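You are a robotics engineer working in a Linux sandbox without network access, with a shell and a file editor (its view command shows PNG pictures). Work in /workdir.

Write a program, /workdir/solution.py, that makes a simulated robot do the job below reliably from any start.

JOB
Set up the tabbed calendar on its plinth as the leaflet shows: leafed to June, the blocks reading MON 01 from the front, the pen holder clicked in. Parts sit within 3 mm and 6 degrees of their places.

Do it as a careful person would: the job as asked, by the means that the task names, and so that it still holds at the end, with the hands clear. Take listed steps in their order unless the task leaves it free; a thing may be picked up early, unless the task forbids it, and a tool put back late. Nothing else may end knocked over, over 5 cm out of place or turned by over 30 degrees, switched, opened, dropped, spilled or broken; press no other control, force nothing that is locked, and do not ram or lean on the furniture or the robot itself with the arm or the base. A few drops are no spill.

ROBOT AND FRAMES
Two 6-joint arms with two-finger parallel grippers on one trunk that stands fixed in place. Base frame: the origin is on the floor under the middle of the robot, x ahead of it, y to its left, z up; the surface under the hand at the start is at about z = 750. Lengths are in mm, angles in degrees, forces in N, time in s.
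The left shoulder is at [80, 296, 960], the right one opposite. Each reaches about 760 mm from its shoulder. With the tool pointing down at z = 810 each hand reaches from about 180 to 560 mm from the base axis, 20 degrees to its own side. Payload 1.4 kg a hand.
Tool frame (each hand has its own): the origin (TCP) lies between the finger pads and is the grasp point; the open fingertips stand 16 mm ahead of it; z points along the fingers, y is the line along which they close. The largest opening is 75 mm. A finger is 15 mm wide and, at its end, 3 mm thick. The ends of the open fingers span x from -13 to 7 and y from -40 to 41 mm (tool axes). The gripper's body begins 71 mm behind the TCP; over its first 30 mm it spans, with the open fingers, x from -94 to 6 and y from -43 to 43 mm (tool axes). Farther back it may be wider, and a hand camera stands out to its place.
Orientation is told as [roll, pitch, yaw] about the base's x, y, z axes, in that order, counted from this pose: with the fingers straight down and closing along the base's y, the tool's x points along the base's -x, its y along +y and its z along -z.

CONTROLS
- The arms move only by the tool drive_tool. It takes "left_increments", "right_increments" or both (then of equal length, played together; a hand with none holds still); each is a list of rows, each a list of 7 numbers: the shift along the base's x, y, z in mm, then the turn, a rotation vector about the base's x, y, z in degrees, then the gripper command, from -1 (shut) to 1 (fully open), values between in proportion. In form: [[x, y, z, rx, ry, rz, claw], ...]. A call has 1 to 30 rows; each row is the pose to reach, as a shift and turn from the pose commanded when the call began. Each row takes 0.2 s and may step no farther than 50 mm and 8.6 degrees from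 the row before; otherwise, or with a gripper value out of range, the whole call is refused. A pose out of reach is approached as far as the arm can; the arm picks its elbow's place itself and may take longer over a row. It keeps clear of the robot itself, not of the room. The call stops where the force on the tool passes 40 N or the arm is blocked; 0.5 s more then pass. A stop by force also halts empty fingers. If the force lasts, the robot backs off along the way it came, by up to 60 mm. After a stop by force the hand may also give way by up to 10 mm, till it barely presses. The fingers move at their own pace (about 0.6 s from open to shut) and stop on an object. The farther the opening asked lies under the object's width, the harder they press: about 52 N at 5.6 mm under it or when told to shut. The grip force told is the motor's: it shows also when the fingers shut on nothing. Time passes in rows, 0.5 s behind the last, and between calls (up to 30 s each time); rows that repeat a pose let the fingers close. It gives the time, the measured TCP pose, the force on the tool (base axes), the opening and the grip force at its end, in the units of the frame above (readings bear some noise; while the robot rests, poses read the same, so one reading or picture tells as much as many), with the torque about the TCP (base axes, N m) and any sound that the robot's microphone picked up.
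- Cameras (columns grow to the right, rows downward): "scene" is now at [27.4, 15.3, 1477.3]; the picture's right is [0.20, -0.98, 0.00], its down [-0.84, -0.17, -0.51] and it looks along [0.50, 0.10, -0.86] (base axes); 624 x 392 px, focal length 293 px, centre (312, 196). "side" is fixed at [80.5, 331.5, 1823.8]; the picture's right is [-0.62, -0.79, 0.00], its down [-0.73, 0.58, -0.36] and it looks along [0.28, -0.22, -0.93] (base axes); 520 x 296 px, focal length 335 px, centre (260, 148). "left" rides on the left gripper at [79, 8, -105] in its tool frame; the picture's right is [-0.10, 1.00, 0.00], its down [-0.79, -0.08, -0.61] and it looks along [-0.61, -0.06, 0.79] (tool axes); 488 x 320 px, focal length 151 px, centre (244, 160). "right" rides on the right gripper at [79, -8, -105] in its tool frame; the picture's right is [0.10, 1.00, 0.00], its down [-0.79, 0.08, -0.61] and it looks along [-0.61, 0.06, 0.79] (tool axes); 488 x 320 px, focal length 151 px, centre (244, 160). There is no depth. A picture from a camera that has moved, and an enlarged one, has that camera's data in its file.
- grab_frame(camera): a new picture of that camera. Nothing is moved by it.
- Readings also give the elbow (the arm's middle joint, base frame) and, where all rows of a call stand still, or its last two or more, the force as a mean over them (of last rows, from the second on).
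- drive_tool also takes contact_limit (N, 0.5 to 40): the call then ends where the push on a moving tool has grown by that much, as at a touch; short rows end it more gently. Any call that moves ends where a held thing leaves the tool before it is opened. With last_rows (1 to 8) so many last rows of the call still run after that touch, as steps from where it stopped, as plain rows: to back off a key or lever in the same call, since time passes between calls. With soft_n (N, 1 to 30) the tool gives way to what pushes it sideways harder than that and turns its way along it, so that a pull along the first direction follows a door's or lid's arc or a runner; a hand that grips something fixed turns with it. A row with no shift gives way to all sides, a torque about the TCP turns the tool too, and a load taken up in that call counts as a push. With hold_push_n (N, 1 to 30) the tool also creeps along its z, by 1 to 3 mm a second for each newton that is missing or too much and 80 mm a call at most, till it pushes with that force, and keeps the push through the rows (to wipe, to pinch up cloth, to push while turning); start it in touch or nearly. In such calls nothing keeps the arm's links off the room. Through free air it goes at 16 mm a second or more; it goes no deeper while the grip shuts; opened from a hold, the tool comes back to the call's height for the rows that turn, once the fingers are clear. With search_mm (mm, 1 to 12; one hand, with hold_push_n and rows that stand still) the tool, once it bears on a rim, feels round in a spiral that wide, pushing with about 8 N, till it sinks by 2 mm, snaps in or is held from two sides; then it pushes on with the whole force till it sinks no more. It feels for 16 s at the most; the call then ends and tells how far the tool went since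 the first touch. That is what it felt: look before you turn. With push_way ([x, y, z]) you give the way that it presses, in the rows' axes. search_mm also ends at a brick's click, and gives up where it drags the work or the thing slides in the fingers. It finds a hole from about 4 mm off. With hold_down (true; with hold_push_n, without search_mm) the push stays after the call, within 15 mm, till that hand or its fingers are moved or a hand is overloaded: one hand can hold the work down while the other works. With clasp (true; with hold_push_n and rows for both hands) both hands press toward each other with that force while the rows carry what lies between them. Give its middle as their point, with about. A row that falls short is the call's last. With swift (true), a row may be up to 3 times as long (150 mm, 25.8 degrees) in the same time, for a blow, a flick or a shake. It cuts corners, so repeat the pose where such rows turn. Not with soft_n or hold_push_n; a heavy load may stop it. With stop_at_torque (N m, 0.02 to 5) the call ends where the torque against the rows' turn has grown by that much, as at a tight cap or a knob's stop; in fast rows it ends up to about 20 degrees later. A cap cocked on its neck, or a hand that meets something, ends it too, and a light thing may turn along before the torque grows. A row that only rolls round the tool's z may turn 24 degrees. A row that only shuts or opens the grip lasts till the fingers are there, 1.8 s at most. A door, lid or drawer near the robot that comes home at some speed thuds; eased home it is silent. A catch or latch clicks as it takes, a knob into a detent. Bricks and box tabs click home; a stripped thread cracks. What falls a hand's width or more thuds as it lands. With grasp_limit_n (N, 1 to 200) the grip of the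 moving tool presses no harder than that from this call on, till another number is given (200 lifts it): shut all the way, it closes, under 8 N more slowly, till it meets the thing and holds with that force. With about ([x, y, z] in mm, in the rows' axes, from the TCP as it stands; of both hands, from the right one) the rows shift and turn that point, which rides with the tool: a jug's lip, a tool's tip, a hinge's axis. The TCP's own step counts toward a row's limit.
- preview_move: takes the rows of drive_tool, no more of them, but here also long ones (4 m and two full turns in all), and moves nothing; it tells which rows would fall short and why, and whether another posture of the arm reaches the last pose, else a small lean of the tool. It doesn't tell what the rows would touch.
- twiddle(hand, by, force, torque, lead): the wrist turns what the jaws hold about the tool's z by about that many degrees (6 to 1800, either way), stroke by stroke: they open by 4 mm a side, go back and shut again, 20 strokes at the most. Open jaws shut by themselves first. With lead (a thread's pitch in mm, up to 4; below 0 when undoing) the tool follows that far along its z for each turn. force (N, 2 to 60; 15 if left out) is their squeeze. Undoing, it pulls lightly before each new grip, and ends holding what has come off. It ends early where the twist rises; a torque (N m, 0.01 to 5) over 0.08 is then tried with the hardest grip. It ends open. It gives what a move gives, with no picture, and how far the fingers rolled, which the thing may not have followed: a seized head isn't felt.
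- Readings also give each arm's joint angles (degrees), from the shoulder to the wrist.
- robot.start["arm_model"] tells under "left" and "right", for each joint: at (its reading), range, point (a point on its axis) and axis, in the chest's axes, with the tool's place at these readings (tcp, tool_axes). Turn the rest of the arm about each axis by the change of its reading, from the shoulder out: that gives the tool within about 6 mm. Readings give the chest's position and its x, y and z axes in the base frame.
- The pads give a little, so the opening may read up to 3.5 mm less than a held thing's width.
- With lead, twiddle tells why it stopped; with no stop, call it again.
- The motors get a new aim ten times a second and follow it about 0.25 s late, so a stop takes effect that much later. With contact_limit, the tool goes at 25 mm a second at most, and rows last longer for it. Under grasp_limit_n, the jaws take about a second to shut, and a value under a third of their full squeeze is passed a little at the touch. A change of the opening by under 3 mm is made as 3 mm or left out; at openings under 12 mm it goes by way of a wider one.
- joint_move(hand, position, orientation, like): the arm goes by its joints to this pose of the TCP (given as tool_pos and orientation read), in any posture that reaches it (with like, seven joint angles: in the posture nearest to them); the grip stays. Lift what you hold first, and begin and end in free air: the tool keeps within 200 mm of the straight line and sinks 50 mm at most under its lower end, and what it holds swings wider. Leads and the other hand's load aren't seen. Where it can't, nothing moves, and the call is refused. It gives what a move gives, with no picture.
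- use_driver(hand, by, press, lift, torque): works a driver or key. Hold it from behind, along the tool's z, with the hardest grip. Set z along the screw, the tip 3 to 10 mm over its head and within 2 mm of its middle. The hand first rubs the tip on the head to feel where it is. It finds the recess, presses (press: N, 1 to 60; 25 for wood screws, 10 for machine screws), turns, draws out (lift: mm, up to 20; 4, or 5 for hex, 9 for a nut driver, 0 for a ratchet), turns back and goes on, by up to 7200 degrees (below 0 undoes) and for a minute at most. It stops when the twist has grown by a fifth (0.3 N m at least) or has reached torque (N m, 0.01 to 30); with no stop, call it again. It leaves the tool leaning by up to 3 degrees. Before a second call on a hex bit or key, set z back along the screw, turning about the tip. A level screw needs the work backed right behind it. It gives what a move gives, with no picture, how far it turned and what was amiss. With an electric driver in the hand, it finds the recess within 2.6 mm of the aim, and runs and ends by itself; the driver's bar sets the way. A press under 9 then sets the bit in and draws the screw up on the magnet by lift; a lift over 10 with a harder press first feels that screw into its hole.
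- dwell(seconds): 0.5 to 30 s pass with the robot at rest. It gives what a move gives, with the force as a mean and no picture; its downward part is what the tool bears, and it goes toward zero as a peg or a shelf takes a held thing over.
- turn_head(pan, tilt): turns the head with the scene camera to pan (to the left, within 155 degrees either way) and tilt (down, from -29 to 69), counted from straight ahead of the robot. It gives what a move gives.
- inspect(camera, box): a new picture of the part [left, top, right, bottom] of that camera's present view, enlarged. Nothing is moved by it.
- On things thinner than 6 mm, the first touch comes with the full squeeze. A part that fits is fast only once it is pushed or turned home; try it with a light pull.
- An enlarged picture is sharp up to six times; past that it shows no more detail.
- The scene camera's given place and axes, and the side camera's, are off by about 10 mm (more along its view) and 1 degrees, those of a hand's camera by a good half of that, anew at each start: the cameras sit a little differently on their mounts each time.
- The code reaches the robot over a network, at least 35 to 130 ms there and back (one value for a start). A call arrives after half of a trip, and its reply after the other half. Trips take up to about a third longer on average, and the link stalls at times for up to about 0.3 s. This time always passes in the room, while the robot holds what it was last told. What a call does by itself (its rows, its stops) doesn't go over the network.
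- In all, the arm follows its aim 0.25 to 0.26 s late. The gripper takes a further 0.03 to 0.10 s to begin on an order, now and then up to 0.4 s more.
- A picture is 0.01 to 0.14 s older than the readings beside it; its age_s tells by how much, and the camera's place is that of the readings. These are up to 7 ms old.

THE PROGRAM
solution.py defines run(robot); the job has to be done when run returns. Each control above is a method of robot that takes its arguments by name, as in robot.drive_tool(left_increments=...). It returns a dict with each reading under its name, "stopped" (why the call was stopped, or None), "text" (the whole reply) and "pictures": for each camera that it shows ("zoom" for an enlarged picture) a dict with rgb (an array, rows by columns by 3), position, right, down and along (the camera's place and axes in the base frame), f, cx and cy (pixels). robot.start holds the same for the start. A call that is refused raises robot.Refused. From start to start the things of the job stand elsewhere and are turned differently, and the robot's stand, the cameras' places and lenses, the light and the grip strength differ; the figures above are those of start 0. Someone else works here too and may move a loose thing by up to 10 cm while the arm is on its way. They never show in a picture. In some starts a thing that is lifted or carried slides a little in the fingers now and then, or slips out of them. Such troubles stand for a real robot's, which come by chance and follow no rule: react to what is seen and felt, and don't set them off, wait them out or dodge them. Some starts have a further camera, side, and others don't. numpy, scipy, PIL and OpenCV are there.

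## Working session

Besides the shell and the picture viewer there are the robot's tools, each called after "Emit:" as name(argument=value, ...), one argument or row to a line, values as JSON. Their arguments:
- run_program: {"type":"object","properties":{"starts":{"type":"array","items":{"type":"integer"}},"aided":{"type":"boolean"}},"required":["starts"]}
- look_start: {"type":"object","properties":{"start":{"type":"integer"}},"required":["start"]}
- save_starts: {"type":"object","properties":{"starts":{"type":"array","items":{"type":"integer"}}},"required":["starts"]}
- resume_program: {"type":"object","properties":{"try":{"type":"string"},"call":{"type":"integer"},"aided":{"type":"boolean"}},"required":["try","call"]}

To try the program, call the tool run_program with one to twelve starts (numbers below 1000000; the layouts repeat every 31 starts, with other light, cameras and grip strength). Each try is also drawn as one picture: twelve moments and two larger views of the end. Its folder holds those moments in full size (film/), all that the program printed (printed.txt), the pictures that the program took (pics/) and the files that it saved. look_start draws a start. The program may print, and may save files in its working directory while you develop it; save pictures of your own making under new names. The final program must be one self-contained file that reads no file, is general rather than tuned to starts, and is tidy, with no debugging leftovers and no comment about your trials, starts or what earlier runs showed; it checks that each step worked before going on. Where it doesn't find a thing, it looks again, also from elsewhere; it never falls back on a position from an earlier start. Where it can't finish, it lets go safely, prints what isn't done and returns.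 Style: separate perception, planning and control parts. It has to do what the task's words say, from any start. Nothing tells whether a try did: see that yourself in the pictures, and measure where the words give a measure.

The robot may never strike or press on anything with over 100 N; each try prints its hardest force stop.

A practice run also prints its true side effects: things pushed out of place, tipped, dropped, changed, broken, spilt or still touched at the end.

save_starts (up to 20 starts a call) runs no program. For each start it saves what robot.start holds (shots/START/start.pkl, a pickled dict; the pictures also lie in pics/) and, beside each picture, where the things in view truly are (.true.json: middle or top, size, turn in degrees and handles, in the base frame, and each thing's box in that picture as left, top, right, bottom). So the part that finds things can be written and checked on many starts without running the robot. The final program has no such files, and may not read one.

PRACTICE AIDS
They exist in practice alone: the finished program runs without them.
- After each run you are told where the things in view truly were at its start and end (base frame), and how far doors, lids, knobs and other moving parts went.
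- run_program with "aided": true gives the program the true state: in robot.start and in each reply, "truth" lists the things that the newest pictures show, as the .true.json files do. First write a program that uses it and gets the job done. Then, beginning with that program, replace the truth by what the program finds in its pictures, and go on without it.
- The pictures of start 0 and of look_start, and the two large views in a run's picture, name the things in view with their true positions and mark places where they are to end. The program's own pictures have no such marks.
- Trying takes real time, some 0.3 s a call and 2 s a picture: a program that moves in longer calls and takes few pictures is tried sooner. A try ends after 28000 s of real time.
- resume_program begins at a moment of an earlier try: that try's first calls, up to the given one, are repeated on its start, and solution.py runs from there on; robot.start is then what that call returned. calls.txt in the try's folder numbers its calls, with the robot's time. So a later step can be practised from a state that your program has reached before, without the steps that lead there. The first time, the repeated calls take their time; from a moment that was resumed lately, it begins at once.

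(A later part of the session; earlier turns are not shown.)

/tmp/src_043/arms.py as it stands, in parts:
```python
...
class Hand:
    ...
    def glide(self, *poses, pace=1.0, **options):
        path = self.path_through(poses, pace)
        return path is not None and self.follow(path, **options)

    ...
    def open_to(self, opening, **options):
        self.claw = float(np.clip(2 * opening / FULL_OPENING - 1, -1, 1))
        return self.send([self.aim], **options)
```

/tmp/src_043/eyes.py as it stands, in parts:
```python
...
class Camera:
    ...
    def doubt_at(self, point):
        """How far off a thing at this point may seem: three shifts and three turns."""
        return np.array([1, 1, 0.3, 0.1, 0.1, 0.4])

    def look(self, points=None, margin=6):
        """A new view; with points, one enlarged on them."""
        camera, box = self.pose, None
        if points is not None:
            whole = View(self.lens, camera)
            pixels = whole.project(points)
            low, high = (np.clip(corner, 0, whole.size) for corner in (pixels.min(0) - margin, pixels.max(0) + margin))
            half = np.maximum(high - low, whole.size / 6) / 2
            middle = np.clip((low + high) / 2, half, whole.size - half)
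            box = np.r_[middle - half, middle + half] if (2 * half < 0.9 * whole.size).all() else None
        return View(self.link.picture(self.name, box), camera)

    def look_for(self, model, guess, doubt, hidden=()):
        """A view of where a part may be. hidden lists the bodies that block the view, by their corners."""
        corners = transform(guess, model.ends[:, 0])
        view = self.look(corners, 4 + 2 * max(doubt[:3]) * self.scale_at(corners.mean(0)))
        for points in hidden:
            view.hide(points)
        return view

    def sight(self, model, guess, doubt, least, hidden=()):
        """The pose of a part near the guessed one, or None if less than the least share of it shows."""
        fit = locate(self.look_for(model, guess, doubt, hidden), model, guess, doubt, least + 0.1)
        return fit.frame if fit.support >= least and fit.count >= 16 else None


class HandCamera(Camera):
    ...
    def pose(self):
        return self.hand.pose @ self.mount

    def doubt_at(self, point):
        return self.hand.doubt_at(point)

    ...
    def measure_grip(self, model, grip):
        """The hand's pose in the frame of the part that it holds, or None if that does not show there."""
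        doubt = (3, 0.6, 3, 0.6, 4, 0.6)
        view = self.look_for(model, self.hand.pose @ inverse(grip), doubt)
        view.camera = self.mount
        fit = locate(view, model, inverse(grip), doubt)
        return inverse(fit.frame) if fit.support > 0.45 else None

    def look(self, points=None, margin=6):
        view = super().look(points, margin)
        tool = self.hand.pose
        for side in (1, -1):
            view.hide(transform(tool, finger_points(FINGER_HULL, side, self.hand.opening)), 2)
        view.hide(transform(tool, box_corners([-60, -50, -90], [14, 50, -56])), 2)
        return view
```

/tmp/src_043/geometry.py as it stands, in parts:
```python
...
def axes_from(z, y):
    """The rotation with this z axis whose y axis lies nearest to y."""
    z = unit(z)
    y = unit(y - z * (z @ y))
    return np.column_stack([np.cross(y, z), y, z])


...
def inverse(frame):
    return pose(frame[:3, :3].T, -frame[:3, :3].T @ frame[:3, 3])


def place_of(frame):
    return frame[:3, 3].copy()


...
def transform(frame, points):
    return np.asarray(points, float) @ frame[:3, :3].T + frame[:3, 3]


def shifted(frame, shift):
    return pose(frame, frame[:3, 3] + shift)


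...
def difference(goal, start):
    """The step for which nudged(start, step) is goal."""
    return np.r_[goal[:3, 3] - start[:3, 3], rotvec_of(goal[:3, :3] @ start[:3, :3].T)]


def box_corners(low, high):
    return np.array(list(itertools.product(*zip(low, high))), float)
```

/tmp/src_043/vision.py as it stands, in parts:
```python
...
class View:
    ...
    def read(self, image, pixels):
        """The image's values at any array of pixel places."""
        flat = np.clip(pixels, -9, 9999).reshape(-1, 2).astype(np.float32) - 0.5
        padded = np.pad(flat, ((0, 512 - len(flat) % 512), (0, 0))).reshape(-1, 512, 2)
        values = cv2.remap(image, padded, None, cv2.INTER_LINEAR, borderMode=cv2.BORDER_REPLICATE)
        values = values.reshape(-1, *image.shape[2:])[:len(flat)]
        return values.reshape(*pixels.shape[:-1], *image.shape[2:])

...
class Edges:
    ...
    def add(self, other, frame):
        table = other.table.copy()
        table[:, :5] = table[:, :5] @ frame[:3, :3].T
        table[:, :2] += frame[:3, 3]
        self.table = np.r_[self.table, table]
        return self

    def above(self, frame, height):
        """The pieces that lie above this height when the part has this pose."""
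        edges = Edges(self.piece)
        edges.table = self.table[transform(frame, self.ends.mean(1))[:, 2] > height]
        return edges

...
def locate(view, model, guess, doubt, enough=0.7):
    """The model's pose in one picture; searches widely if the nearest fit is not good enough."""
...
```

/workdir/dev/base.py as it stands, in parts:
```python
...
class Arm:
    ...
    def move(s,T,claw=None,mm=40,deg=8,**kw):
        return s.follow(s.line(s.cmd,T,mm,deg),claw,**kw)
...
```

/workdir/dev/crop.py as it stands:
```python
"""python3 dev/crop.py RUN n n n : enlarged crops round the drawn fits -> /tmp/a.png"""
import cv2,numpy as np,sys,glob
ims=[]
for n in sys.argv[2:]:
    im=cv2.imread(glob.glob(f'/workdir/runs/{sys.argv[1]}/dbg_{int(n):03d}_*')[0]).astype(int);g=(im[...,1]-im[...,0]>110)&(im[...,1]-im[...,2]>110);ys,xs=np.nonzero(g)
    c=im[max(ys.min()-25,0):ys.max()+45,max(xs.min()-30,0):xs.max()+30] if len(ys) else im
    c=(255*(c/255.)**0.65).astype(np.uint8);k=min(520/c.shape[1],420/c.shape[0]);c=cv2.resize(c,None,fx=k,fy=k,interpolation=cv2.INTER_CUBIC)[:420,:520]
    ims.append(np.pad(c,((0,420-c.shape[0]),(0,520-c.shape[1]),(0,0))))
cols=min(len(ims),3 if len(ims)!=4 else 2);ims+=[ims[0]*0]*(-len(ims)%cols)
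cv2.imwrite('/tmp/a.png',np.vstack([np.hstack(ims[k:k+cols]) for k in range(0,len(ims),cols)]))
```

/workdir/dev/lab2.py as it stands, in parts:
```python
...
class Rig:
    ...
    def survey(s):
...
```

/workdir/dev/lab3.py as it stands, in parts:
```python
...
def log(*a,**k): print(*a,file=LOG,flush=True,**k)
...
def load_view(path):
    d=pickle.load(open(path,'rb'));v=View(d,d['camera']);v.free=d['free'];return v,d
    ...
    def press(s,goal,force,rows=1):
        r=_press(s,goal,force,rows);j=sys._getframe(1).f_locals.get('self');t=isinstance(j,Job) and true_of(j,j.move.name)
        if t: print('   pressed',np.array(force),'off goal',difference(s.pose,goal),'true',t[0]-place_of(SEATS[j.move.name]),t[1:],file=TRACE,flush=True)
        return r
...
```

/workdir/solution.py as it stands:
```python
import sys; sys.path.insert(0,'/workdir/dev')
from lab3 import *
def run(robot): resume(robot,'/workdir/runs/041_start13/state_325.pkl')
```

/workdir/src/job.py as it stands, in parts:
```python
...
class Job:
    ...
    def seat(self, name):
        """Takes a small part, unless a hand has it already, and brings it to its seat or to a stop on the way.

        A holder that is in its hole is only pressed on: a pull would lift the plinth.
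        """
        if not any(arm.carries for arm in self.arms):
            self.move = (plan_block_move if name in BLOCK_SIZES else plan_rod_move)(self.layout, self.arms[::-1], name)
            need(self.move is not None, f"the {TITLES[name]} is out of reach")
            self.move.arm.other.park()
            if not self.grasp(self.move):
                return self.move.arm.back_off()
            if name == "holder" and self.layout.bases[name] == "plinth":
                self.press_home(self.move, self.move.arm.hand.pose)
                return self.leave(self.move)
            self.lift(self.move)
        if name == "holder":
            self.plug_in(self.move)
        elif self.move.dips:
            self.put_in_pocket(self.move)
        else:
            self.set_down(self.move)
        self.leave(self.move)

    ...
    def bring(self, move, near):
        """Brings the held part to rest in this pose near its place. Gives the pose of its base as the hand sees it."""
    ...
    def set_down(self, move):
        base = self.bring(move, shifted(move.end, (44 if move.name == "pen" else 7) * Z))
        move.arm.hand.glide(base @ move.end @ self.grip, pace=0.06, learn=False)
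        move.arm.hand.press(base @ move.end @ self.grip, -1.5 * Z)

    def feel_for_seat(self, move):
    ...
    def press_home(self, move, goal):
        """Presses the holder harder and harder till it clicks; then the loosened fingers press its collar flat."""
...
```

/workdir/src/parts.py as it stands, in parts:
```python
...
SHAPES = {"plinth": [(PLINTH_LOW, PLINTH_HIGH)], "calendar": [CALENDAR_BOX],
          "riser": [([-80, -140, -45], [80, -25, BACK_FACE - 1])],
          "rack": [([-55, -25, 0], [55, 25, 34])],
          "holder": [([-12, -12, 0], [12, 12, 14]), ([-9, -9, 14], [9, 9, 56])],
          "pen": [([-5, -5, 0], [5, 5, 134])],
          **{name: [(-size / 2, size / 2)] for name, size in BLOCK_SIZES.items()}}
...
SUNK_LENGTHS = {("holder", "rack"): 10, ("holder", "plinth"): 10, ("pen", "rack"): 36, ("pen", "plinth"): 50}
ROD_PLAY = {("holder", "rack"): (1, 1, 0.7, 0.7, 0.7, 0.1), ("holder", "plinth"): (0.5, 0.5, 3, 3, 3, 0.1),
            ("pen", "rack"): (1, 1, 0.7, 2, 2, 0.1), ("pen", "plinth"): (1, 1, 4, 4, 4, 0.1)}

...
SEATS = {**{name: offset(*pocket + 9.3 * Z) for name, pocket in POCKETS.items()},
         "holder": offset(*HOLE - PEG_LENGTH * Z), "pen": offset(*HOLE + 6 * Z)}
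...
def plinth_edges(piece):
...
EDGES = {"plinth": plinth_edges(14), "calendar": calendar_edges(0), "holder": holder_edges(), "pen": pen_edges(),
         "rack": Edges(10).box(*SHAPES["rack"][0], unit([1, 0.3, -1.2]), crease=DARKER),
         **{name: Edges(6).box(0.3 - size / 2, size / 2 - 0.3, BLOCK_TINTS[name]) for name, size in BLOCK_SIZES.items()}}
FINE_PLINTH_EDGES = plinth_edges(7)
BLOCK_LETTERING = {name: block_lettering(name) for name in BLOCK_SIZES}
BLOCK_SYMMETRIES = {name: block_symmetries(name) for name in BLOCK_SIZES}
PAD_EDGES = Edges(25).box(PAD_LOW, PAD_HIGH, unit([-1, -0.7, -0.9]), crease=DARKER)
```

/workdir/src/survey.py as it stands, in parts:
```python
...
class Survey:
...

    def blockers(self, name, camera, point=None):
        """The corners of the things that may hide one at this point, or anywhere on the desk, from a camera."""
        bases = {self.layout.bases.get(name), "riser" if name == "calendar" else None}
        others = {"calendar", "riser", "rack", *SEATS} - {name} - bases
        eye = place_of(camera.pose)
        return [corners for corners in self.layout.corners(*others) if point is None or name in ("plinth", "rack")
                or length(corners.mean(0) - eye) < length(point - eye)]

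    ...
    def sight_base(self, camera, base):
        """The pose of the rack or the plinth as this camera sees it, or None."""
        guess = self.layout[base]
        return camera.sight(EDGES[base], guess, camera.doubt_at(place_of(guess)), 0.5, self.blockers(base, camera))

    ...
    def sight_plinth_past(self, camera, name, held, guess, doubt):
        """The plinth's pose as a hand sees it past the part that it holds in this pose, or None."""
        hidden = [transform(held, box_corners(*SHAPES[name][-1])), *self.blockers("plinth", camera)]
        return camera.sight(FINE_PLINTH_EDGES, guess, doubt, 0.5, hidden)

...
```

```bash
cd /workdir && python3 dev/crop.py 045_start13 32 33 34 37 38 39; grep "call 83 " runs/045_start13/log.txt | cut -c150-; cat > /tmp/t.py <<'EOF'
import glob,re
from lab3 import *
for run in ('040_start0','040_start13','041_start0','041_start13','045_start13'):
    L=open(f'/workdir/runs/{run}/log.txt').read().split('\n')
    for k,l in enumerate(L):
        m=re.match(r' \[(\d+)\] measure_grip',l)
        if not m: continue
        nm=next((re.search(r'(weekday|white|red|holder|pen)',x).group(1) for x in L[k::-1] if re.search(r'sight_(block|rod)_',x)))
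        v,d=load_view(f'/workdir/runs/{run}/view_{int(m.group(1)):03d}.pkl')
        f=locate(v,EDGES[nm],d['guess'],(0.4,0.5,2,0.3,0.7,0.3))
        print(run,m.group(1),nm,l[len(m.group(0)):].split('sp')[0],'| tight',round(f.support,2),f.count,difference(f.frame,d['guess']))
EOF
./py /tmp/t.py
```

```text
ube[ 0.7 -0.6 -0.3] 0/0 pen[2.9 0.4 0. ] 15/3 hold[0.9 0.4 0. ] -137/0
040_start0 67 weekday  1.0 19 [-0.7 -0.3  0.2 -0.1 -1.2  0. ]  | tight 1.0 19 [-0.2 -0.4  0.1 -0.   0.1  0. ]
040_start0 68 weekday  1.0 18 [-0.2 -0.   0.1 -0.   0.1  0. ]  | tight 1.0 18 [-0.1 -0.   0.  -0.   0.1  0. ]
040_start0 72 weekday  1.0 30 [-2.   0.7 -0.5 -0.3 -0.2  0.1]  | tight 1.0 30 [-1.7  0.6 -0.9 -0.2 -0.1  0.1]
040_start0 73 weekday  0.97 28 [ 0.8 -0.5 -1.6 -0.1  2.7 -0.1]  | tight 0.97 28 [ 0.6 -0.4 -1.3 -0.   2.4 -0.1]
040_start0 81 white  0.95 18 [ 0.  -0.4 -2.3 -0.2 -5.6 -0.2]  | tight 0.87 13 [-0.8 -0.3 -1.6 -0.  -0.2 -0.1]
040_start0 82 white  0.89 17 [ 0.1 -0.  -0.1 -0.1 -0.4 -0. ]  | tight 0.89 17 [ 0.1 -0.  -0.  -0.  -0.3 -0. ]
040_start0 86 white  0.8 11 [-1.7  0.2  1.3  0.1  2.2 -0.1]  | tight 0.64 9 [-0.4 -0.3 -1.8  0.  -0.1 -0.1]
040_start0 87 white  1.0 13 [ 1.2 -0.5 -1.7  0.   2.6 -0.1]  | tight 0.79 11 [-0.1  0.   0.3  0.   0.3 -0. ]
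040_start0 93 white  0.93 12 [ 2.4 -0.4 -0.3  0.2  2.8 -0.4]  | tight 0.88 14 [ 0.6  0.3  2.8  0.1 -0.8 -0.1]
040_start0 94 white  1.0 14 [ 0.1  0.  -0.2  0.  -0.1  0.1]  | tight 1.0 14 [ 0.1  0.1 -0.2 -0.  -0.1  0. ]
040_start0 100 white  0.81 12 [ 2.9 -1.5 -4.5 -0.   0.9 -0.2]  | tight 1.0 13 [-0.9 -0.4 -0.7  0.   1.9 -0.1]
040_start0 101 white  1.0 13 [-3.7  1.   3.6 -0.   1.2  0.2]  | tight 0.59 9 [ 0.   0.1 -0.2  0.  -0.1 -0. ]
040_start0 107 white  0.93 13 [ 2.3 -0.1  1.4 -0.1  1.9  0.1]  | tight 0.91 14 [ 0.9  0.4  3.7 -0.1 -0.8  0.1]
040_start0 108 white  0.98 13 [ 0.4 -0.  -0.8 -0.1  0.9  0.2]  | tight 0.98 13 [ 0.3  0.  -0.6 -0.   0.7  0.1]
040_start0 114 white  1.0 16 [ 0.2 -0.4 -0.5  0.3  2.5 -0.5]  | tight 0.93 13 [-0.3 -0.3  0.3  0.1  1.1 -0.2]
040_start0 115 white  1.0 15 [ 0.3  0.  -0.5  0.2 -0.2 -0.2]  | tight 1.0 15 [ 0.2  0.1 -0.3  0.1 -0.2 -0.1]
040_start0 123 red  0.94 15 [-0.7  0.1  1.6  0.1  3.2  0. ]  | tight 0.75 13 [-0.1  0.2  0.2  0.  -0.1  0. ]
040_start0 124 red  0.78 14 [ 0.9  0.  -1.6  0.1 -5.  -0. ]  | tight 0.81 13 [-0.  -0.   0.1 -0.  -0.6  0. ]
040_start0 130 red  0.86 12 [-2.7 -0.3  0.4  0.4  1.5 -0.7]  | tight 0.41 6 [-0.2 -0.6 -1.5  0.  -0.7 -0.1]
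040_start0 131 red  0.71 10 [ 0.6 -0.1 -0.7  0.1 -0.1 -0.2]  | tight 0.69 9 [ 0.2  0.  -0.1  0.   0.2 -0.1]
040_start0 141 holder  0.81 19 [-0.7  0.2  1.3  0.3  0.5 -0.1]  | tight 0.85 20 [-0.5  0.3  0.9  0.2  0.3 -0. ]
040_start0 142 holder  0.88 21 [-0.1  0.1  0.4 -0.1  0.4  0. ]  | tight 0.88 21 [-0.1  0.1  0.3 -0.1  0.2  0. ]
040_start0 150 holder  0.72 18 [ 1.1  0.4 -0.3 -0.1  4.4  0. ]  | tight 0.77 19 [ 0.6  0.3 -1.4  0.1  1.1 -0. ]
040_start0 151 holder  0.88 21 [ 1.5 -0.  -1.3  0.2  1.2 -0.1]  | tight 0.76 19 [ 0.9  0.1 -1.   0.   0.4 -0. ]
040_start0 159 holder  0.96 23 [-0.6  0.2  2.4  0.4 -0.3 -0.1]  | tight 1.0 24 [-0.5  0.2  2.2  0.2 -0.3 -0.1]
040_start0 160 holder  0.83 20 [ 1.6  0.2 -0.7 -0.3  2.3  0.1]  | tight 0.8 20 [ 0.9  0.  -1.1 -0.1  0.1  0. ]
040_start13 64 weekday  1.0 26 [-0.7 -0.3 -1.1  0.2  0.  -0.1]  | tight 0.96 25 [-0.6 -0.3 -1.2  0.1  0.1 -0.1]
040_start13 65 weekday  1.0 26 [-0.4 -0.   1.3  0.2 -1.7  0.1]  | tight 1.0 26 [-0.3 -0.   1.2  0.1 -1.5  0. ]
040_start13 71 weekday  0.95 19 [ 2.6 -0.1 -8.3 -0.1  3.6 -0. ]  | tight 0.8 16 [ 0.4  0.3 -4.8 -0.   1.5  0. ]
040_start13 72 weekday  1.0 18 [-0.5  0.  -1.1  0.  -3.5 -0. ]  | tight 0.94 18 [ 0.1  0.1  0.9 -0.1  1.  -0.1]
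040_start13 80 white  0.89 16 [ 1.4 -0.3  1.1  0.   3.2 -0.3]  | tight 0.82 15 [ 0.7  0.1  2.4 -0.   0.6 -0. ]
040_start13 81 white  1.0 18 [ 0.2 -0.1 -0.3 -0.   0.4 -0.2]  | tight 1.0 18 [ 0.1 -0.1 -0.2  0.   0.3 -0.1]
040_start13 89 red  0.72 13 [ 0.5 -0.4  1.2  0.1 -0.8 -0.3]  | tight 0.87 15 [ 0.2 -0.4  1.8  0.  -0.3 -0.1]
040_start13 90 red  0.94 17 [-0.4  0.1  1.1  0.1  1.  -0.2]  | tight 0.94 17 [-0.3  0.   1.   0.   0.  -0.1]
040_start13 131 pen  0.85 23 [-0.2 -0.1 -1.   0.   0.2 -0. ]  | tight 0.86 23 [-0.1 -0.1 -1.2 -0.   0.2 -0. ]
040_start13 132 pen  0.89 24 [ 0.2  0.  -1.6 -0.  -0.7 -0. ]  | tight 0.93 25 [ 0.1  0.1 -0.3  0.  -0.2 -0. ]
040_start13 204 weekday  0.95 19 [ 2.7  0.  -6.7 -0.3  2.  -0.6]  | tight 0.76 15 [ 0.6  0.1 -3.2  0.  -0.3  0. ]
040_start13 205 weekday  0.9 18 [-0.   0.   0.   0.   0.  -0.1]  | tight 0.9 18 [-0.  0.  0. -0.  0. -0.]
040_start13 211 weekday  0.9 26 [-1.  -0.2  6.8  1.2  3.7 -0.9]  | tight 0.5 14 [ 0.1 -0.3  2.3  0.2  0.3 -0.3]
040_start13 212 weekday  1.0 29 [ 0.  -0.3 -0.1  0.9 -0.   0.4]  | tight 0.96 27 [ 0.  -0.1 -0.   0.3 -0.   0.2]
041_start0 66 weekday  1.0 8 [-0.6  0.  -0.6  0.   0.3 -0. ]  | tight 0.94 16 [-0.5 -0.3 -0.7  0.   0.4 -0. ]
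041_start0 67 weekday  1.0 8 [-0.1  0.  -0.1  0.   0.  -0. ]  | tight 1.0 8 [-0.   0.  -0.1 -0.   0.   0. ]
041_start0 71 weekday  0.94 30 [-2.2  0.6  2.2  0.  -0.3  0.2]  | tight 0.91 30 [-1.7  0.4  1.5 -0.  -0.2  0.1]
041_start0 72 weekday  0.97 30 [ 0.8 -0.5 -1.6 -0.   2.7 -0.1]  | tight 0.97 30 [ 0.7 -0.6 -1.4  0.   2.5 -0. ]
041_start0 80 white  0.97 16 [-0.   0.2  3.9 -0.1  2.4  0.2]  | tight 0.81 13 [ 0.4  0.1  3.4 -0.1  0.5  0. ]
041_start0 81 white  0.99 16 [-0.5  0.2  0.6  0.2  1.8  0.1]  | tight 0.99 16 [-0.3  0.1  0.2  0.   1.1  0. ]
041_start0 85 white  0.88 14 [-0.1  0.2  2.9  0.   1.7  0. ]  | tight 0.94 15 [-0.3  0.3  3.2  0.   1.1  0. ]
041_start0 86 white  1.0 14 [ 1.3 -0.4 -1.6 -0.   0.9 -0. ]  | tight 1.0 14 [ 0.8 -0.2 -0.9 -0.   0.6 -0. ]
041_start0 94 red  0.88 14 [-3.7  0.4  3.3 -0.  -2.8  0.1]  | tight 0.69 11 [-0.2  0.2 -0.6  0.  -0.9 -0. ]
041_start0 95 red  0.8 12 [ 2.6 -0.3 -5.1  0.1 -1.9  0. ]  | tight 0.65 10 [ 0.  -0.  -0.1 -0.  -0.1  0. ]
041_start0 105 holder  0.72 17 [-0.5  0.8  0.3  0.   2.6 -0. ]  | tight 0.84 20 [-0.4  0.6 -0.7  0.2  1.1 -0. ]
041_start0 106 holder  0.79 19 [ 1.4 -0.7 -1.4  0.3  0.1 -0.1]  | tight 0.75 18 [ 0.7 -0.4 -0.7  0.1 -0.1 -0. ]
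041_start0 117 pen  0.93 25 [ 0.2  0.1 -0.7 -0.2 -1.2  0. ]  | tight 0.93 25 [ 0.2  0.1  0.7 -0.1 -0.4  0. ]
041_start0 118 pen  0.85 23 [-1.1  0.1  2.4 -0.1  0.3  0. ]  | tight 0.85 23 [-0.1 -0.1  0.3 -0.1  0.2  0. ]
041_start13 66 weekday  1.0 28 [ 1.7 -0.3 -1.6 -0.1  0.6  0. ]  | tight 1.0 28 [ 1.5 -0.2 -1.2 -0.1  0.4 -0. ]
041_start13 67 weekday  1.0 28 [-0.2 -0.1  1.1  0.  -1.6  0. ]  | tight 1.0 28 [-0.2 -0.1  1.   0.  -1.5  0. ]
041_start13 75 white  0.86 15 [ 0.  -0.2  1.8  0.1  0.9 -0.3]  | tight 0.8 14 [-0.1  0.   2.   0.   0.7 -0.1]
041_start13 76 white  0.89 16 [ 1.7 -0.2 -0.3 -0.   1.8  0. ]  | tight 0.89 16 [ 1.3 -0.2  0.3 -0.   1.4 -0. ]
041_start13 84 red  0.89 14 [-1.5 -0.2  1.3  0.   0.1 -0.1]  | tight 0.69 11 [-0.5 -0.4 -0.8  0.  -0.6 -0. ]
041_start13 85 red  1.0 18 [ 0.9 -0.1  1.9  0.   1.6 -0.2]  | tight 1.0 18 [ 0.7 -0.1  2.3  0.   1.3 -0.1]
041_start13 95 holder  0.95 20 [-2.2  0.  -1.4  0.   0.2  0. ]  | tight 0.76 16 [-0.7  0.1 -2.7 -0.   0.5  0. ]
041_start13 96 holder  0.95 20 [ 0.  -0.1 -0.1  0.  -0.  -0. ]  | tight 0.95 20 [ 0.  -0.1 -0.   0.  -0.  -0. ]
045_start13 19 holder  0.95 20 [-0.7  0.1 -2.1 -0.3 -0.1 -0. ]  | tight 0.95 20 [-0.5  0.  -2.3 -0.2 -0.1 -0. ]
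045_start13 20 holder  0.9 19 [ 0.1 -0.  -0.1  0.  -0.  -0. ]  | tight 0.9 19 [ 0. -0. -0.  0. -0.  0.]
045_start13 31 pen  0.87 23 [ 0.5 -0.1 -1.8 -0.1  0.1  0. ]  | tight 0.92 24 [ 0.   0.  -1.  -0.1 -0.   0. ]
045_start13 32 pen  0.89 24 [ 0.5  0.  -1.9  0.  -0.4 -0. ]  | tight 0.89 24 [ 0.1  0.1 -0.4  0.  -0.2 -0. ]
045_start13 45 pen  0.89 25 [ 1.6  0.  -0.5 -0.1 -4.7 -0. ]  | tight 0.46 12 [ 0.2  0.6  0.6  0.2 -0.7 -0.1]
045_start13 46 pen  0.92 24 [-0.1 -0.1 -1.7 -0.  -0.9  0. ]  | tight 0.93 25 [ 0.   0.  -0.3 -0.  -0.2  0. ]
```

View /tmp/a.png

```text
The path /tmp/a.png does not exist. Please provide a valid path.
```

```bash
cd /workdir && cat py; python3 dev/crop.py 045_start13 32 33 34 37 38 39; ls -la /tmp/a.png
```

```text
#!/bin/bash
rm -f /tmp/a.png
PYTHONPATH=$PYTHONPATH:/workdir/dev:/workdir/src exec python3 "$@"
-rw-r--r-- 1 agent agent 926874 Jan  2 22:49 /tmp/a.png
```

View /tmp/a.png

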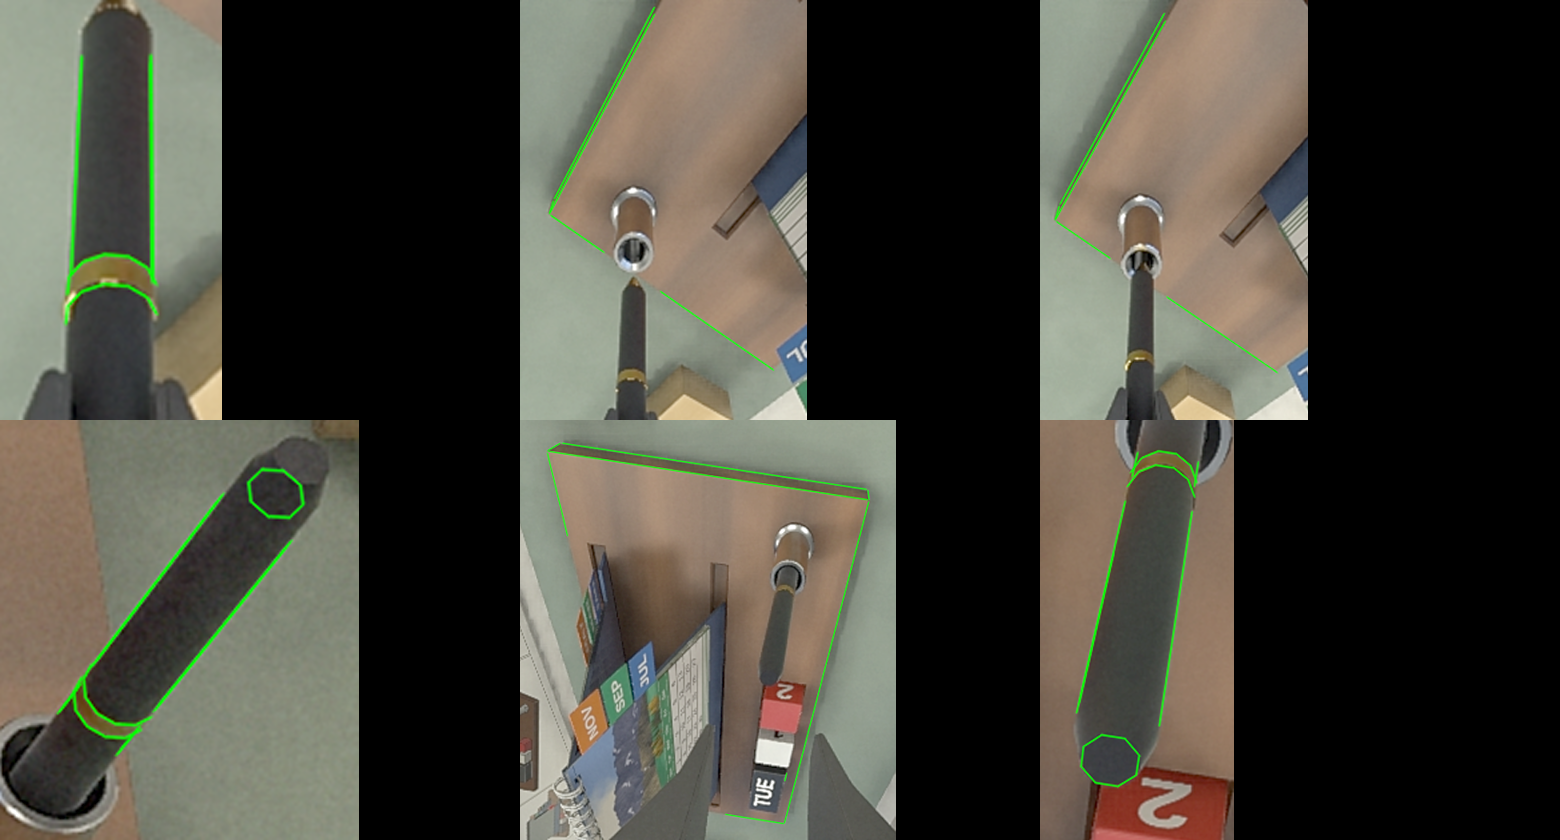

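```bash
cd /workdir && python3 - <<'EOF'
p='src/parts.py';s=open(p).read()
s=s.replace('''("holder", "plinth"): (0.5, 0.5, 3, 3, 3, 0.1),
            ("pen", "rack"): (1, 1, 0.7, 2, 2, 0.1), ("pen", "plinth"): (1, 1, 4, 4, 4, 0.1)}''','''("holder", "plinth"): (0.5, 0.5, 0.5, 3, 3, 0.1),
            ("pen", "rack"): (1, 1, 0.7, 2, 2, 0.1), ("pen", "plinth"): (0.8, 0.8, 0.5, 3, 3, 0.1)}''')
s=s.replace('''FINE_PLINTH_EDGES = plinth_edges(7)
''','''FINE_PLINTH_EDGES = plinth_edges(7)
PLINTH_WITH_HOLDER = plinth_edges(7).add(EDGES["holder"], SEATS["holder"])
''')
open(p,'w').write(s)
p='src/eyes.py';s=open(p).read()
a=s.index('        doubt = (3, 0.6, 3, 0.6, 4, 0.6)');b=s.index('    def look(self, points=None, margin=6):\n        view = super')
s=s[:a]+'''        held, slipped = (0.4, 0.5, 2, 0.3, 0.7, 0.3), (4, 0.6, 5, 0.6, 6, 0.6)
        view = self.look_for(model, self.hand.pose @ inverse(grip), slipped)
        view.camera = self.mount
        for doubt, least in ((held, 0.62), (slipped, 0.45)):
            fit = locate(view, model, inverse(grip), doubt)
            if fit.support > least:
                return inverse(fit.frame)
        return None

'''+s[b:]
open(p,'w').write(s)
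p='src/survey.py';s=open(p).read()
s=s.replace('''        return camera.sight(EDGES[base], guess, camera.doubt_at(place_of(guess)), 0.5, self.blockers(base, camera))''','''        model = FINE_PLINTH_EDGES if base == "plinth" else EDGES[base]
        return camera.sight(model, guess, camera.doubt_at(place_of(guess)), 0.5, self.blockers(base, camera))''')
s=s.replace('''        hidden = [transform(held, box_corners(*SHAPES[name][-1])), *self.blockers("plinth", camera)]
        return camera.sight(FINE_PLINTH_EDGES, guess, doubt, 0.5, hidden)''','''        model, besides = (PLINTH_WITH_HOLDER, "holder") if name == "pen" else (FINE_PLINTH_EDGES, None)
        hidden = [transform(held, box_corners(*SHAPES[name][-1])), *self.blockers("plinth", camera, besides=besides)]
        return camera.sight(model, guess, doubt, 0.5, hidden)''')
s=s.replace('''    def blockers(self, name, camera, point=None):''','''    def blockers(self, name, camera, point=None, besides=None):''').replace('''        bases = {self.layout.bases.get(name), "riser" if name == "calendar" else None}
        others = {"calendar", "riser", "rack", *SEATS} - {name} - bases
''','''        bases = {self.layout.bases.get(name), "riser" if name == "calendar" else None}
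        others = {"calendar", "riser", "rack", *SEATS} - {name, besides} - bases
''')
open(p,'w').write(s)
p='src/job.py';s=open(p).read()
s=s.replace('''                self.press_home(self.move, self.move.arm.hand.pose)
''','''                held = self.move.arm.hand.pose @ inverse(self.move.grip)
                self.press_home(self.move, pose(axes_from(Z, held[:3, 1]), place_of(held)) @ self.move.grip)
''')
s=s.replace('''        base = self.bring(move, shifted(move.end, (44 if move.name == "pen" else 7) * Z))
        move.arm.hand.glide(base @ move.end @ self.grip, pace=0.06, learn=False)
        move.arm.hand.press(base @ move.end @ self.grip, -1.5 * Z)
''','''        """The pen is lowered in a loose grip, so that it does not lever its holder."""
        hand, base = move.arm.hand, self.bring(move, shifted(move.end, (44 if move.name == "pen" else 7) * Z))
        if move.name == "pen":
            hand.open_to(0, grasp_limit_n=3)
        hand.glide(base @ move.end @ self.grip, pace=0.06, learn=False)
        hand.press(base @ move.end @ self.grip, -1.5 * Z)
''')
open(p,'w').write(s)
EOF
cat > /tmp/t.py <<'EOF'
import glob,re
from lab3 import *
for run in ('040_start0','040_start13','041_start0','041_start13','045_start13'):
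    L=open(f'/workdir/runs/{run}/log.txt').read().split('\n');last=None
    for k,l in enumerate(L):
        m=re.match(r' \[(\d+)\] sight_rod_(\w+)',l)
        if not m: continue
        nm=m.group(2);v,d=load_view(f'/workdir/runs/{run}/view_{int(m.group(1)):03d}.pkl')
        if d['doubt'][2]<2: continue
        g=d['guess'];f=locate(v,EDGES[nm].above(g,g[2,3]+SUNK_LENGTHS[nm,'plinth']),g,ROD_PLAY[nm,'plinth'],0.6)
        t=re.findall(nm[:4]+r'\[[^\]]*\] \S+',L[k+1])
        print(run,m.group(1),nm,l[len(m.group(0)):].split('sp')[0],'| tight',round(f.support,2),f.count,difference(f.frame,g),t)
EOF
./py /tmp/t.py
```

```text
040_start0 147 holder  0.88 42 [ 0.2 -0.2  3.5  3.4 -1.7  0. ]  | tight 0.85 41 [ 0.9 -0.2  0.5  3.6 -0.6 -0. ] ['hold[1.9 0.4 1. ] 32/4']
040_start0 149 holder  0.71 37 [-0.5  0.7  1.2  4.   0.9 -0. ]  | tight 0.67 34 [-0.5  0.9  0.7  3.7  0.7 -0. ] []
040_start0 156 holder  0.76 44 [ 0.1 -0.2  3.7 -3.6  0.4  0. ]  | tight 0.66 38 [ 0.5  0.3  0.3 -3.   2.1  0. ] ['hold[-1.9 -0.3  1. ] 21/5']
040_start0 158 holder  0.8 42 [ 0.  -0.2  4.2 -1.2  3.1 -0. ]  | tight 0.66 34 [-0.5  0.7  0.7 -3.8  2.4  0. ] []
040_start13 137 pen  0.07 2 [-0.1 -0.1 -0.3  0.6  0.1  0. ]  | tight 0.73 24 [-0.8 -0.7 -0.1 13.1 -0.   0. ] []
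040_start13 141 pen  0.0 0 [ 0.   0.   0.  -0.1  0.1  0. ]  | tight 0.0 0 [ 0.   0.   0.  -0.1  0.1  0. ] []
040_start13 145 pen  0.0 0 [0. 0. 0. 0. 0. 0.]  | tight 0.0 0 [0. 0. 0. 0. 0. 0.] []
040_start13 149 pen  0.33 2 [ 0.1  0.   0.5 -0.1  1.1  0. ]  | tight 0.33 2 [ 0.1 -0.   0.   0.   1.1  0. ] []
040_start13 158 pen  0.47 19 [-0.8 -0.8 -5.1  4.3 -4.6  0. ]  | tight 0.65 26 [-1.  -1.6  0.  11.8  1.5  0. ] ['pen[ 21.9   9.4 -23. ] 12/25']
040_start13 160 pen  0.3 9 [-0.4 -0.2 -0.5  0.6  0.1  0. ]  | tight 0.62 15 [-0.4 -1.   0.1  9.   4.3  0. ] []
040_start13 165 pen  0.48 22 [-0.6 -0.5 -5.7  3.6 -6.1  0. ]  | tight 0.67 26 [-1.1 -2.   0.1 11.9  1.6  0. ] ['pen[ 21.9   9.4 -23. ] 12/25']
040_start13 167 pen  0.62 15 [-0.4 -0.8  5.   6.3  3.3  0. ]  | tight 0.56 15 [ 0.6 -0.5  0.1  9.3  3.3 -0. ] []
040_start13 172 pen  0.46 20 [-0.7 -0.5 -7.3  4.2 -5.5  0. ]  | tight 0.63 25 [-1.3 -2.1  0.  12.3  2.   0. ] ['pen[ 21.9   9.4 -23. ] 12/25']
040_start13 174 pen  0.28 9 [-0.4 -0.1 -1.6 -0.1 -0.4  0. ]  | tight 0.53 16 [ 0.6 -0.5  0.1  9.3  2.9 -0. ] []
040_start13 179 pen  0.72 29 [-1.2 -1.5 -0.9 12.8  2.4  0. ]  | tight 0.67 26 [-1.4 -1.4 -0.1 12.6  2.3  0. ] ['pen[ 21.9   9.4 -23. ] 12/25']
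040_start13 181 pen  0.46 18 [ 0.5 -0.2 -1.7  4.   3.   0. ]  | tight 0.5 16 [0.3 0.1 0.  5.9 3.9 0. ] []
040_start13 186 pen  0.5 20 [-0.5 -0.5 -3.3  4.2 -4.4  0. ]  | tight 0.46 18 [-0.7 -0.9 -0.   3.4 -5.1  0. ] ['pen[ 21.9   9.4 -23. ] 12/25']
040_start13 238 pen  0.66 26 [-0.7 -1.2  2.4  9.8  0.6  0. ]  | tight 0.67 26 [-0.4 -1.1  0.1 10.9  1.4  0. ] ['pen[ 21.9   9.4 -23. ] 12/25']
040_start13 244 pen  0.66 27 [-0.7 -1.1  1.6 10.3  1.   0. ]  | tight 0.7 27 [-0.2 -1.3  0.1 10.6  1.2  0. ] ['pen[ 21.9   9.4 -23. ] 12/25']
040_start13 250 pen  0.64 26 [-0.7 -1.1  2.  10.   0.8  0. ]  | tight 0.67 26 [-0.4 -1.   0.  10.9  1.5  0. ] ['pen[ 21.9   9.4 -23. ] 12/25']
041_start0 111 holder  0.78 42 [ 0.1 -0.3  2.7  0.3 -1.5 -0. ]  | tight 0.76 41 [ 1.  -0.3  0.6  0.4 -1.1 -0. ] ['hold[0.9 0.4 0. ] 34/0']
041_start0 123 pen  0.76 26 [ 0.3 -0.7  1.3 -0.5  0.1  0. ]  | tight 0.76 26 [ 0.7 -0.7  0.1 -0.5  0.3  0. ] ['pen[0.9 0.4 0. ] -1/1']
041_start0 136 holder  0.68 36 [ 0.1 -0.3  2.9 -0.  -1.7  0. ]  | tight 0.61 33 [ 0.9 -0.2  0.5  0.1 -1.   0. ] ['hold[0.9 0.4 0. ] 34/0']
041_start0 139 pen  0.76 26 [ 0.3 -0.7  1.3 -0.5  0.2  0. ]  | tight 0.79 27 [ 0.7 -0.7  0.1 -0.5  0.3  0. ] ['pen[0.9 0.4 0. ] -1/1']
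041_start13 101 holder  0.79 37 [ 0.1 -0.5  7.4  9.   0.3  0. ]  | tight 0.74 34 [ 0.1  0.3  0.  13.4  5.6 -0. ] ['hold[4.9 1.4 4. ] -128/11']
041_start13 107 holder  0.79 37 [ 0.1 -0.5  7.5  8.9  0.2  0. ]  | tight 0.74 34 [ 0.1  0.3  0.  13.5  5.6  0. ] ['hold[4.9 1.4 4. ] -128/11']
041_start13 113 holder  0.77 36 [ 0.1 -0.5  7.4  9.   0.3  0. ]  | tight 0.68 32 [-0.1  0.2 -0.  13.3  5.8  0. ] ['hold[4.9 1.4 4. ] -128/11']
041_start13 115 holder  0.33 16 [ 0.1 -0.3 -3.3  0.3  0.4 -0. ]  | tight 0.35 18 [ 0.1 -0.7 -0.  -1.6  0.1 -0. ] []
041_start13 120 holder  0.77 36 [ 0.1 -0.5  7.5  8.9  0.3  0. ]  | tight 0.72 34 [-0.   0.2  0.  13.3  5.7  0. ] ['hold[4.9 1.4 4. ] -128/11']
041_start13 126 holder  0.77 36 [ 0.1 -0.5  7.5  9.   0.2  0. ]  | tight 0.74 34 [ 0.   0.3  0.  13.4  5.7 -0. ] ['hold[4.9 1.4 4. ] -128/11']
041_start13 132 holder  0.79 37 [ 0.1 -0.6  7.4  8.9  0.3  0. ]  | tight 0.74 34 [ 0.   0.3  0.  13.5  5.7  0. ] ['hold[4.9 1.4 4. ] -128/11']
041_start13 138 holder  0.74 35 [ 0.1 -0.6  7.3  8.9  0.4  0. ]  | tight 0.7 32 [-0.   0.1  0.1 13.2  5.5  0. ] ['hold[4.9 1.4 4. ] -128/11']
045_start13 25 holder  0.72 38 [-0.1 -0.3  3.6 -1.1 -1.7 -0. ]  | tight 0.75 40 [ 0.5 -0.9  0.6 -0.3 -0.9  0. ] ['hold[0.9 0.4 0. ] -137/0']
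045_start13 37 pen  0.83 40 [ 1.6 -1.  11.  -1.5 -5.3 -0. ]  | tight 0.83 40 [ 1.  -0.1  0.2  2.5 -0.2 -0. ] ['pen[2.9 0.4 0. ] 15/3']
045_start13 39 pen  0.94 33 [0.6 1.5 0.9 3.1 0.2 0. ]  | tight 0.92 33 [0.6 1.5 0.1 2.9 0.2 0. ] []
045_start13 42 pen  0.81 38 [ 1.3 -0.6  7.4 -0.1 -3.5 -0. ]  | tight 0.85 41 [ 1.  -0.1  0.2  2.5 -0.2 -0. ] ['pen[2.9 0.4 0. ] 15/3']
045_start13 44 pen  0.91 29 [ 0.4  1.5  0.4  3.   0.2 -0. ]  | tight 0.91 29 [ 0.3  1.5  0.1  2.8  0.2 -0. ] []
045_start13 51 pen  0.88 36 [-0.3 -1.3  2.3  1.4 -3.3 -0. ]  | tight 0.88 36 [ 0.3 -1.6  0.2  1.7 -3.  -0. ] ['pen[ 2.9 -4.6  1. ] -132/3']
045_start13 64 holder  0.7 38 [ 0.  -0.3  4.4  0.  -4.3 -0. ]  | tight 0.6 32 [-0.2  0.1 -0.1  1.8 -2.2  0. ] ['hold[ 0.9 -1.6  1. ] -137/3']
045_start13 68 holder  0.7 38 [-0.  -0.3  4.3 -0.  -4.3 -0. ]  | tight 0.6 32 [-0.2  0.1 -0.1  1.8 -2.2  0. ] ['hold[ 0.9 -1.6  1. ] -137/3']
045_start13 72 holder  0.69 37 [ 0.  -0.3  4.3 -0.  -4.3 -0. ]  | tight 0.6 32 [-0.2  0.1 -0.1  1.9 -2.2 -0. ] ['hold[ 0.9 -1.6  1. ] -137/3']
045_start13 75 pen  0.88 36 [-0.3 -1.3  2.2  1.4 -3.3 -0. ]  | tight 0.88 36 [ 0.3 -1.6  0.2  1.7 -3.1 -0. ] ['pen[ 2.9 -4.6  1. ] -132/3']
```

```bash
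cd /workdir && ./rs && ./py dev/mock.py 2
```

```text
The calendar is set up.
mock 2 clock 408.4 calls 298 cpu 18
```

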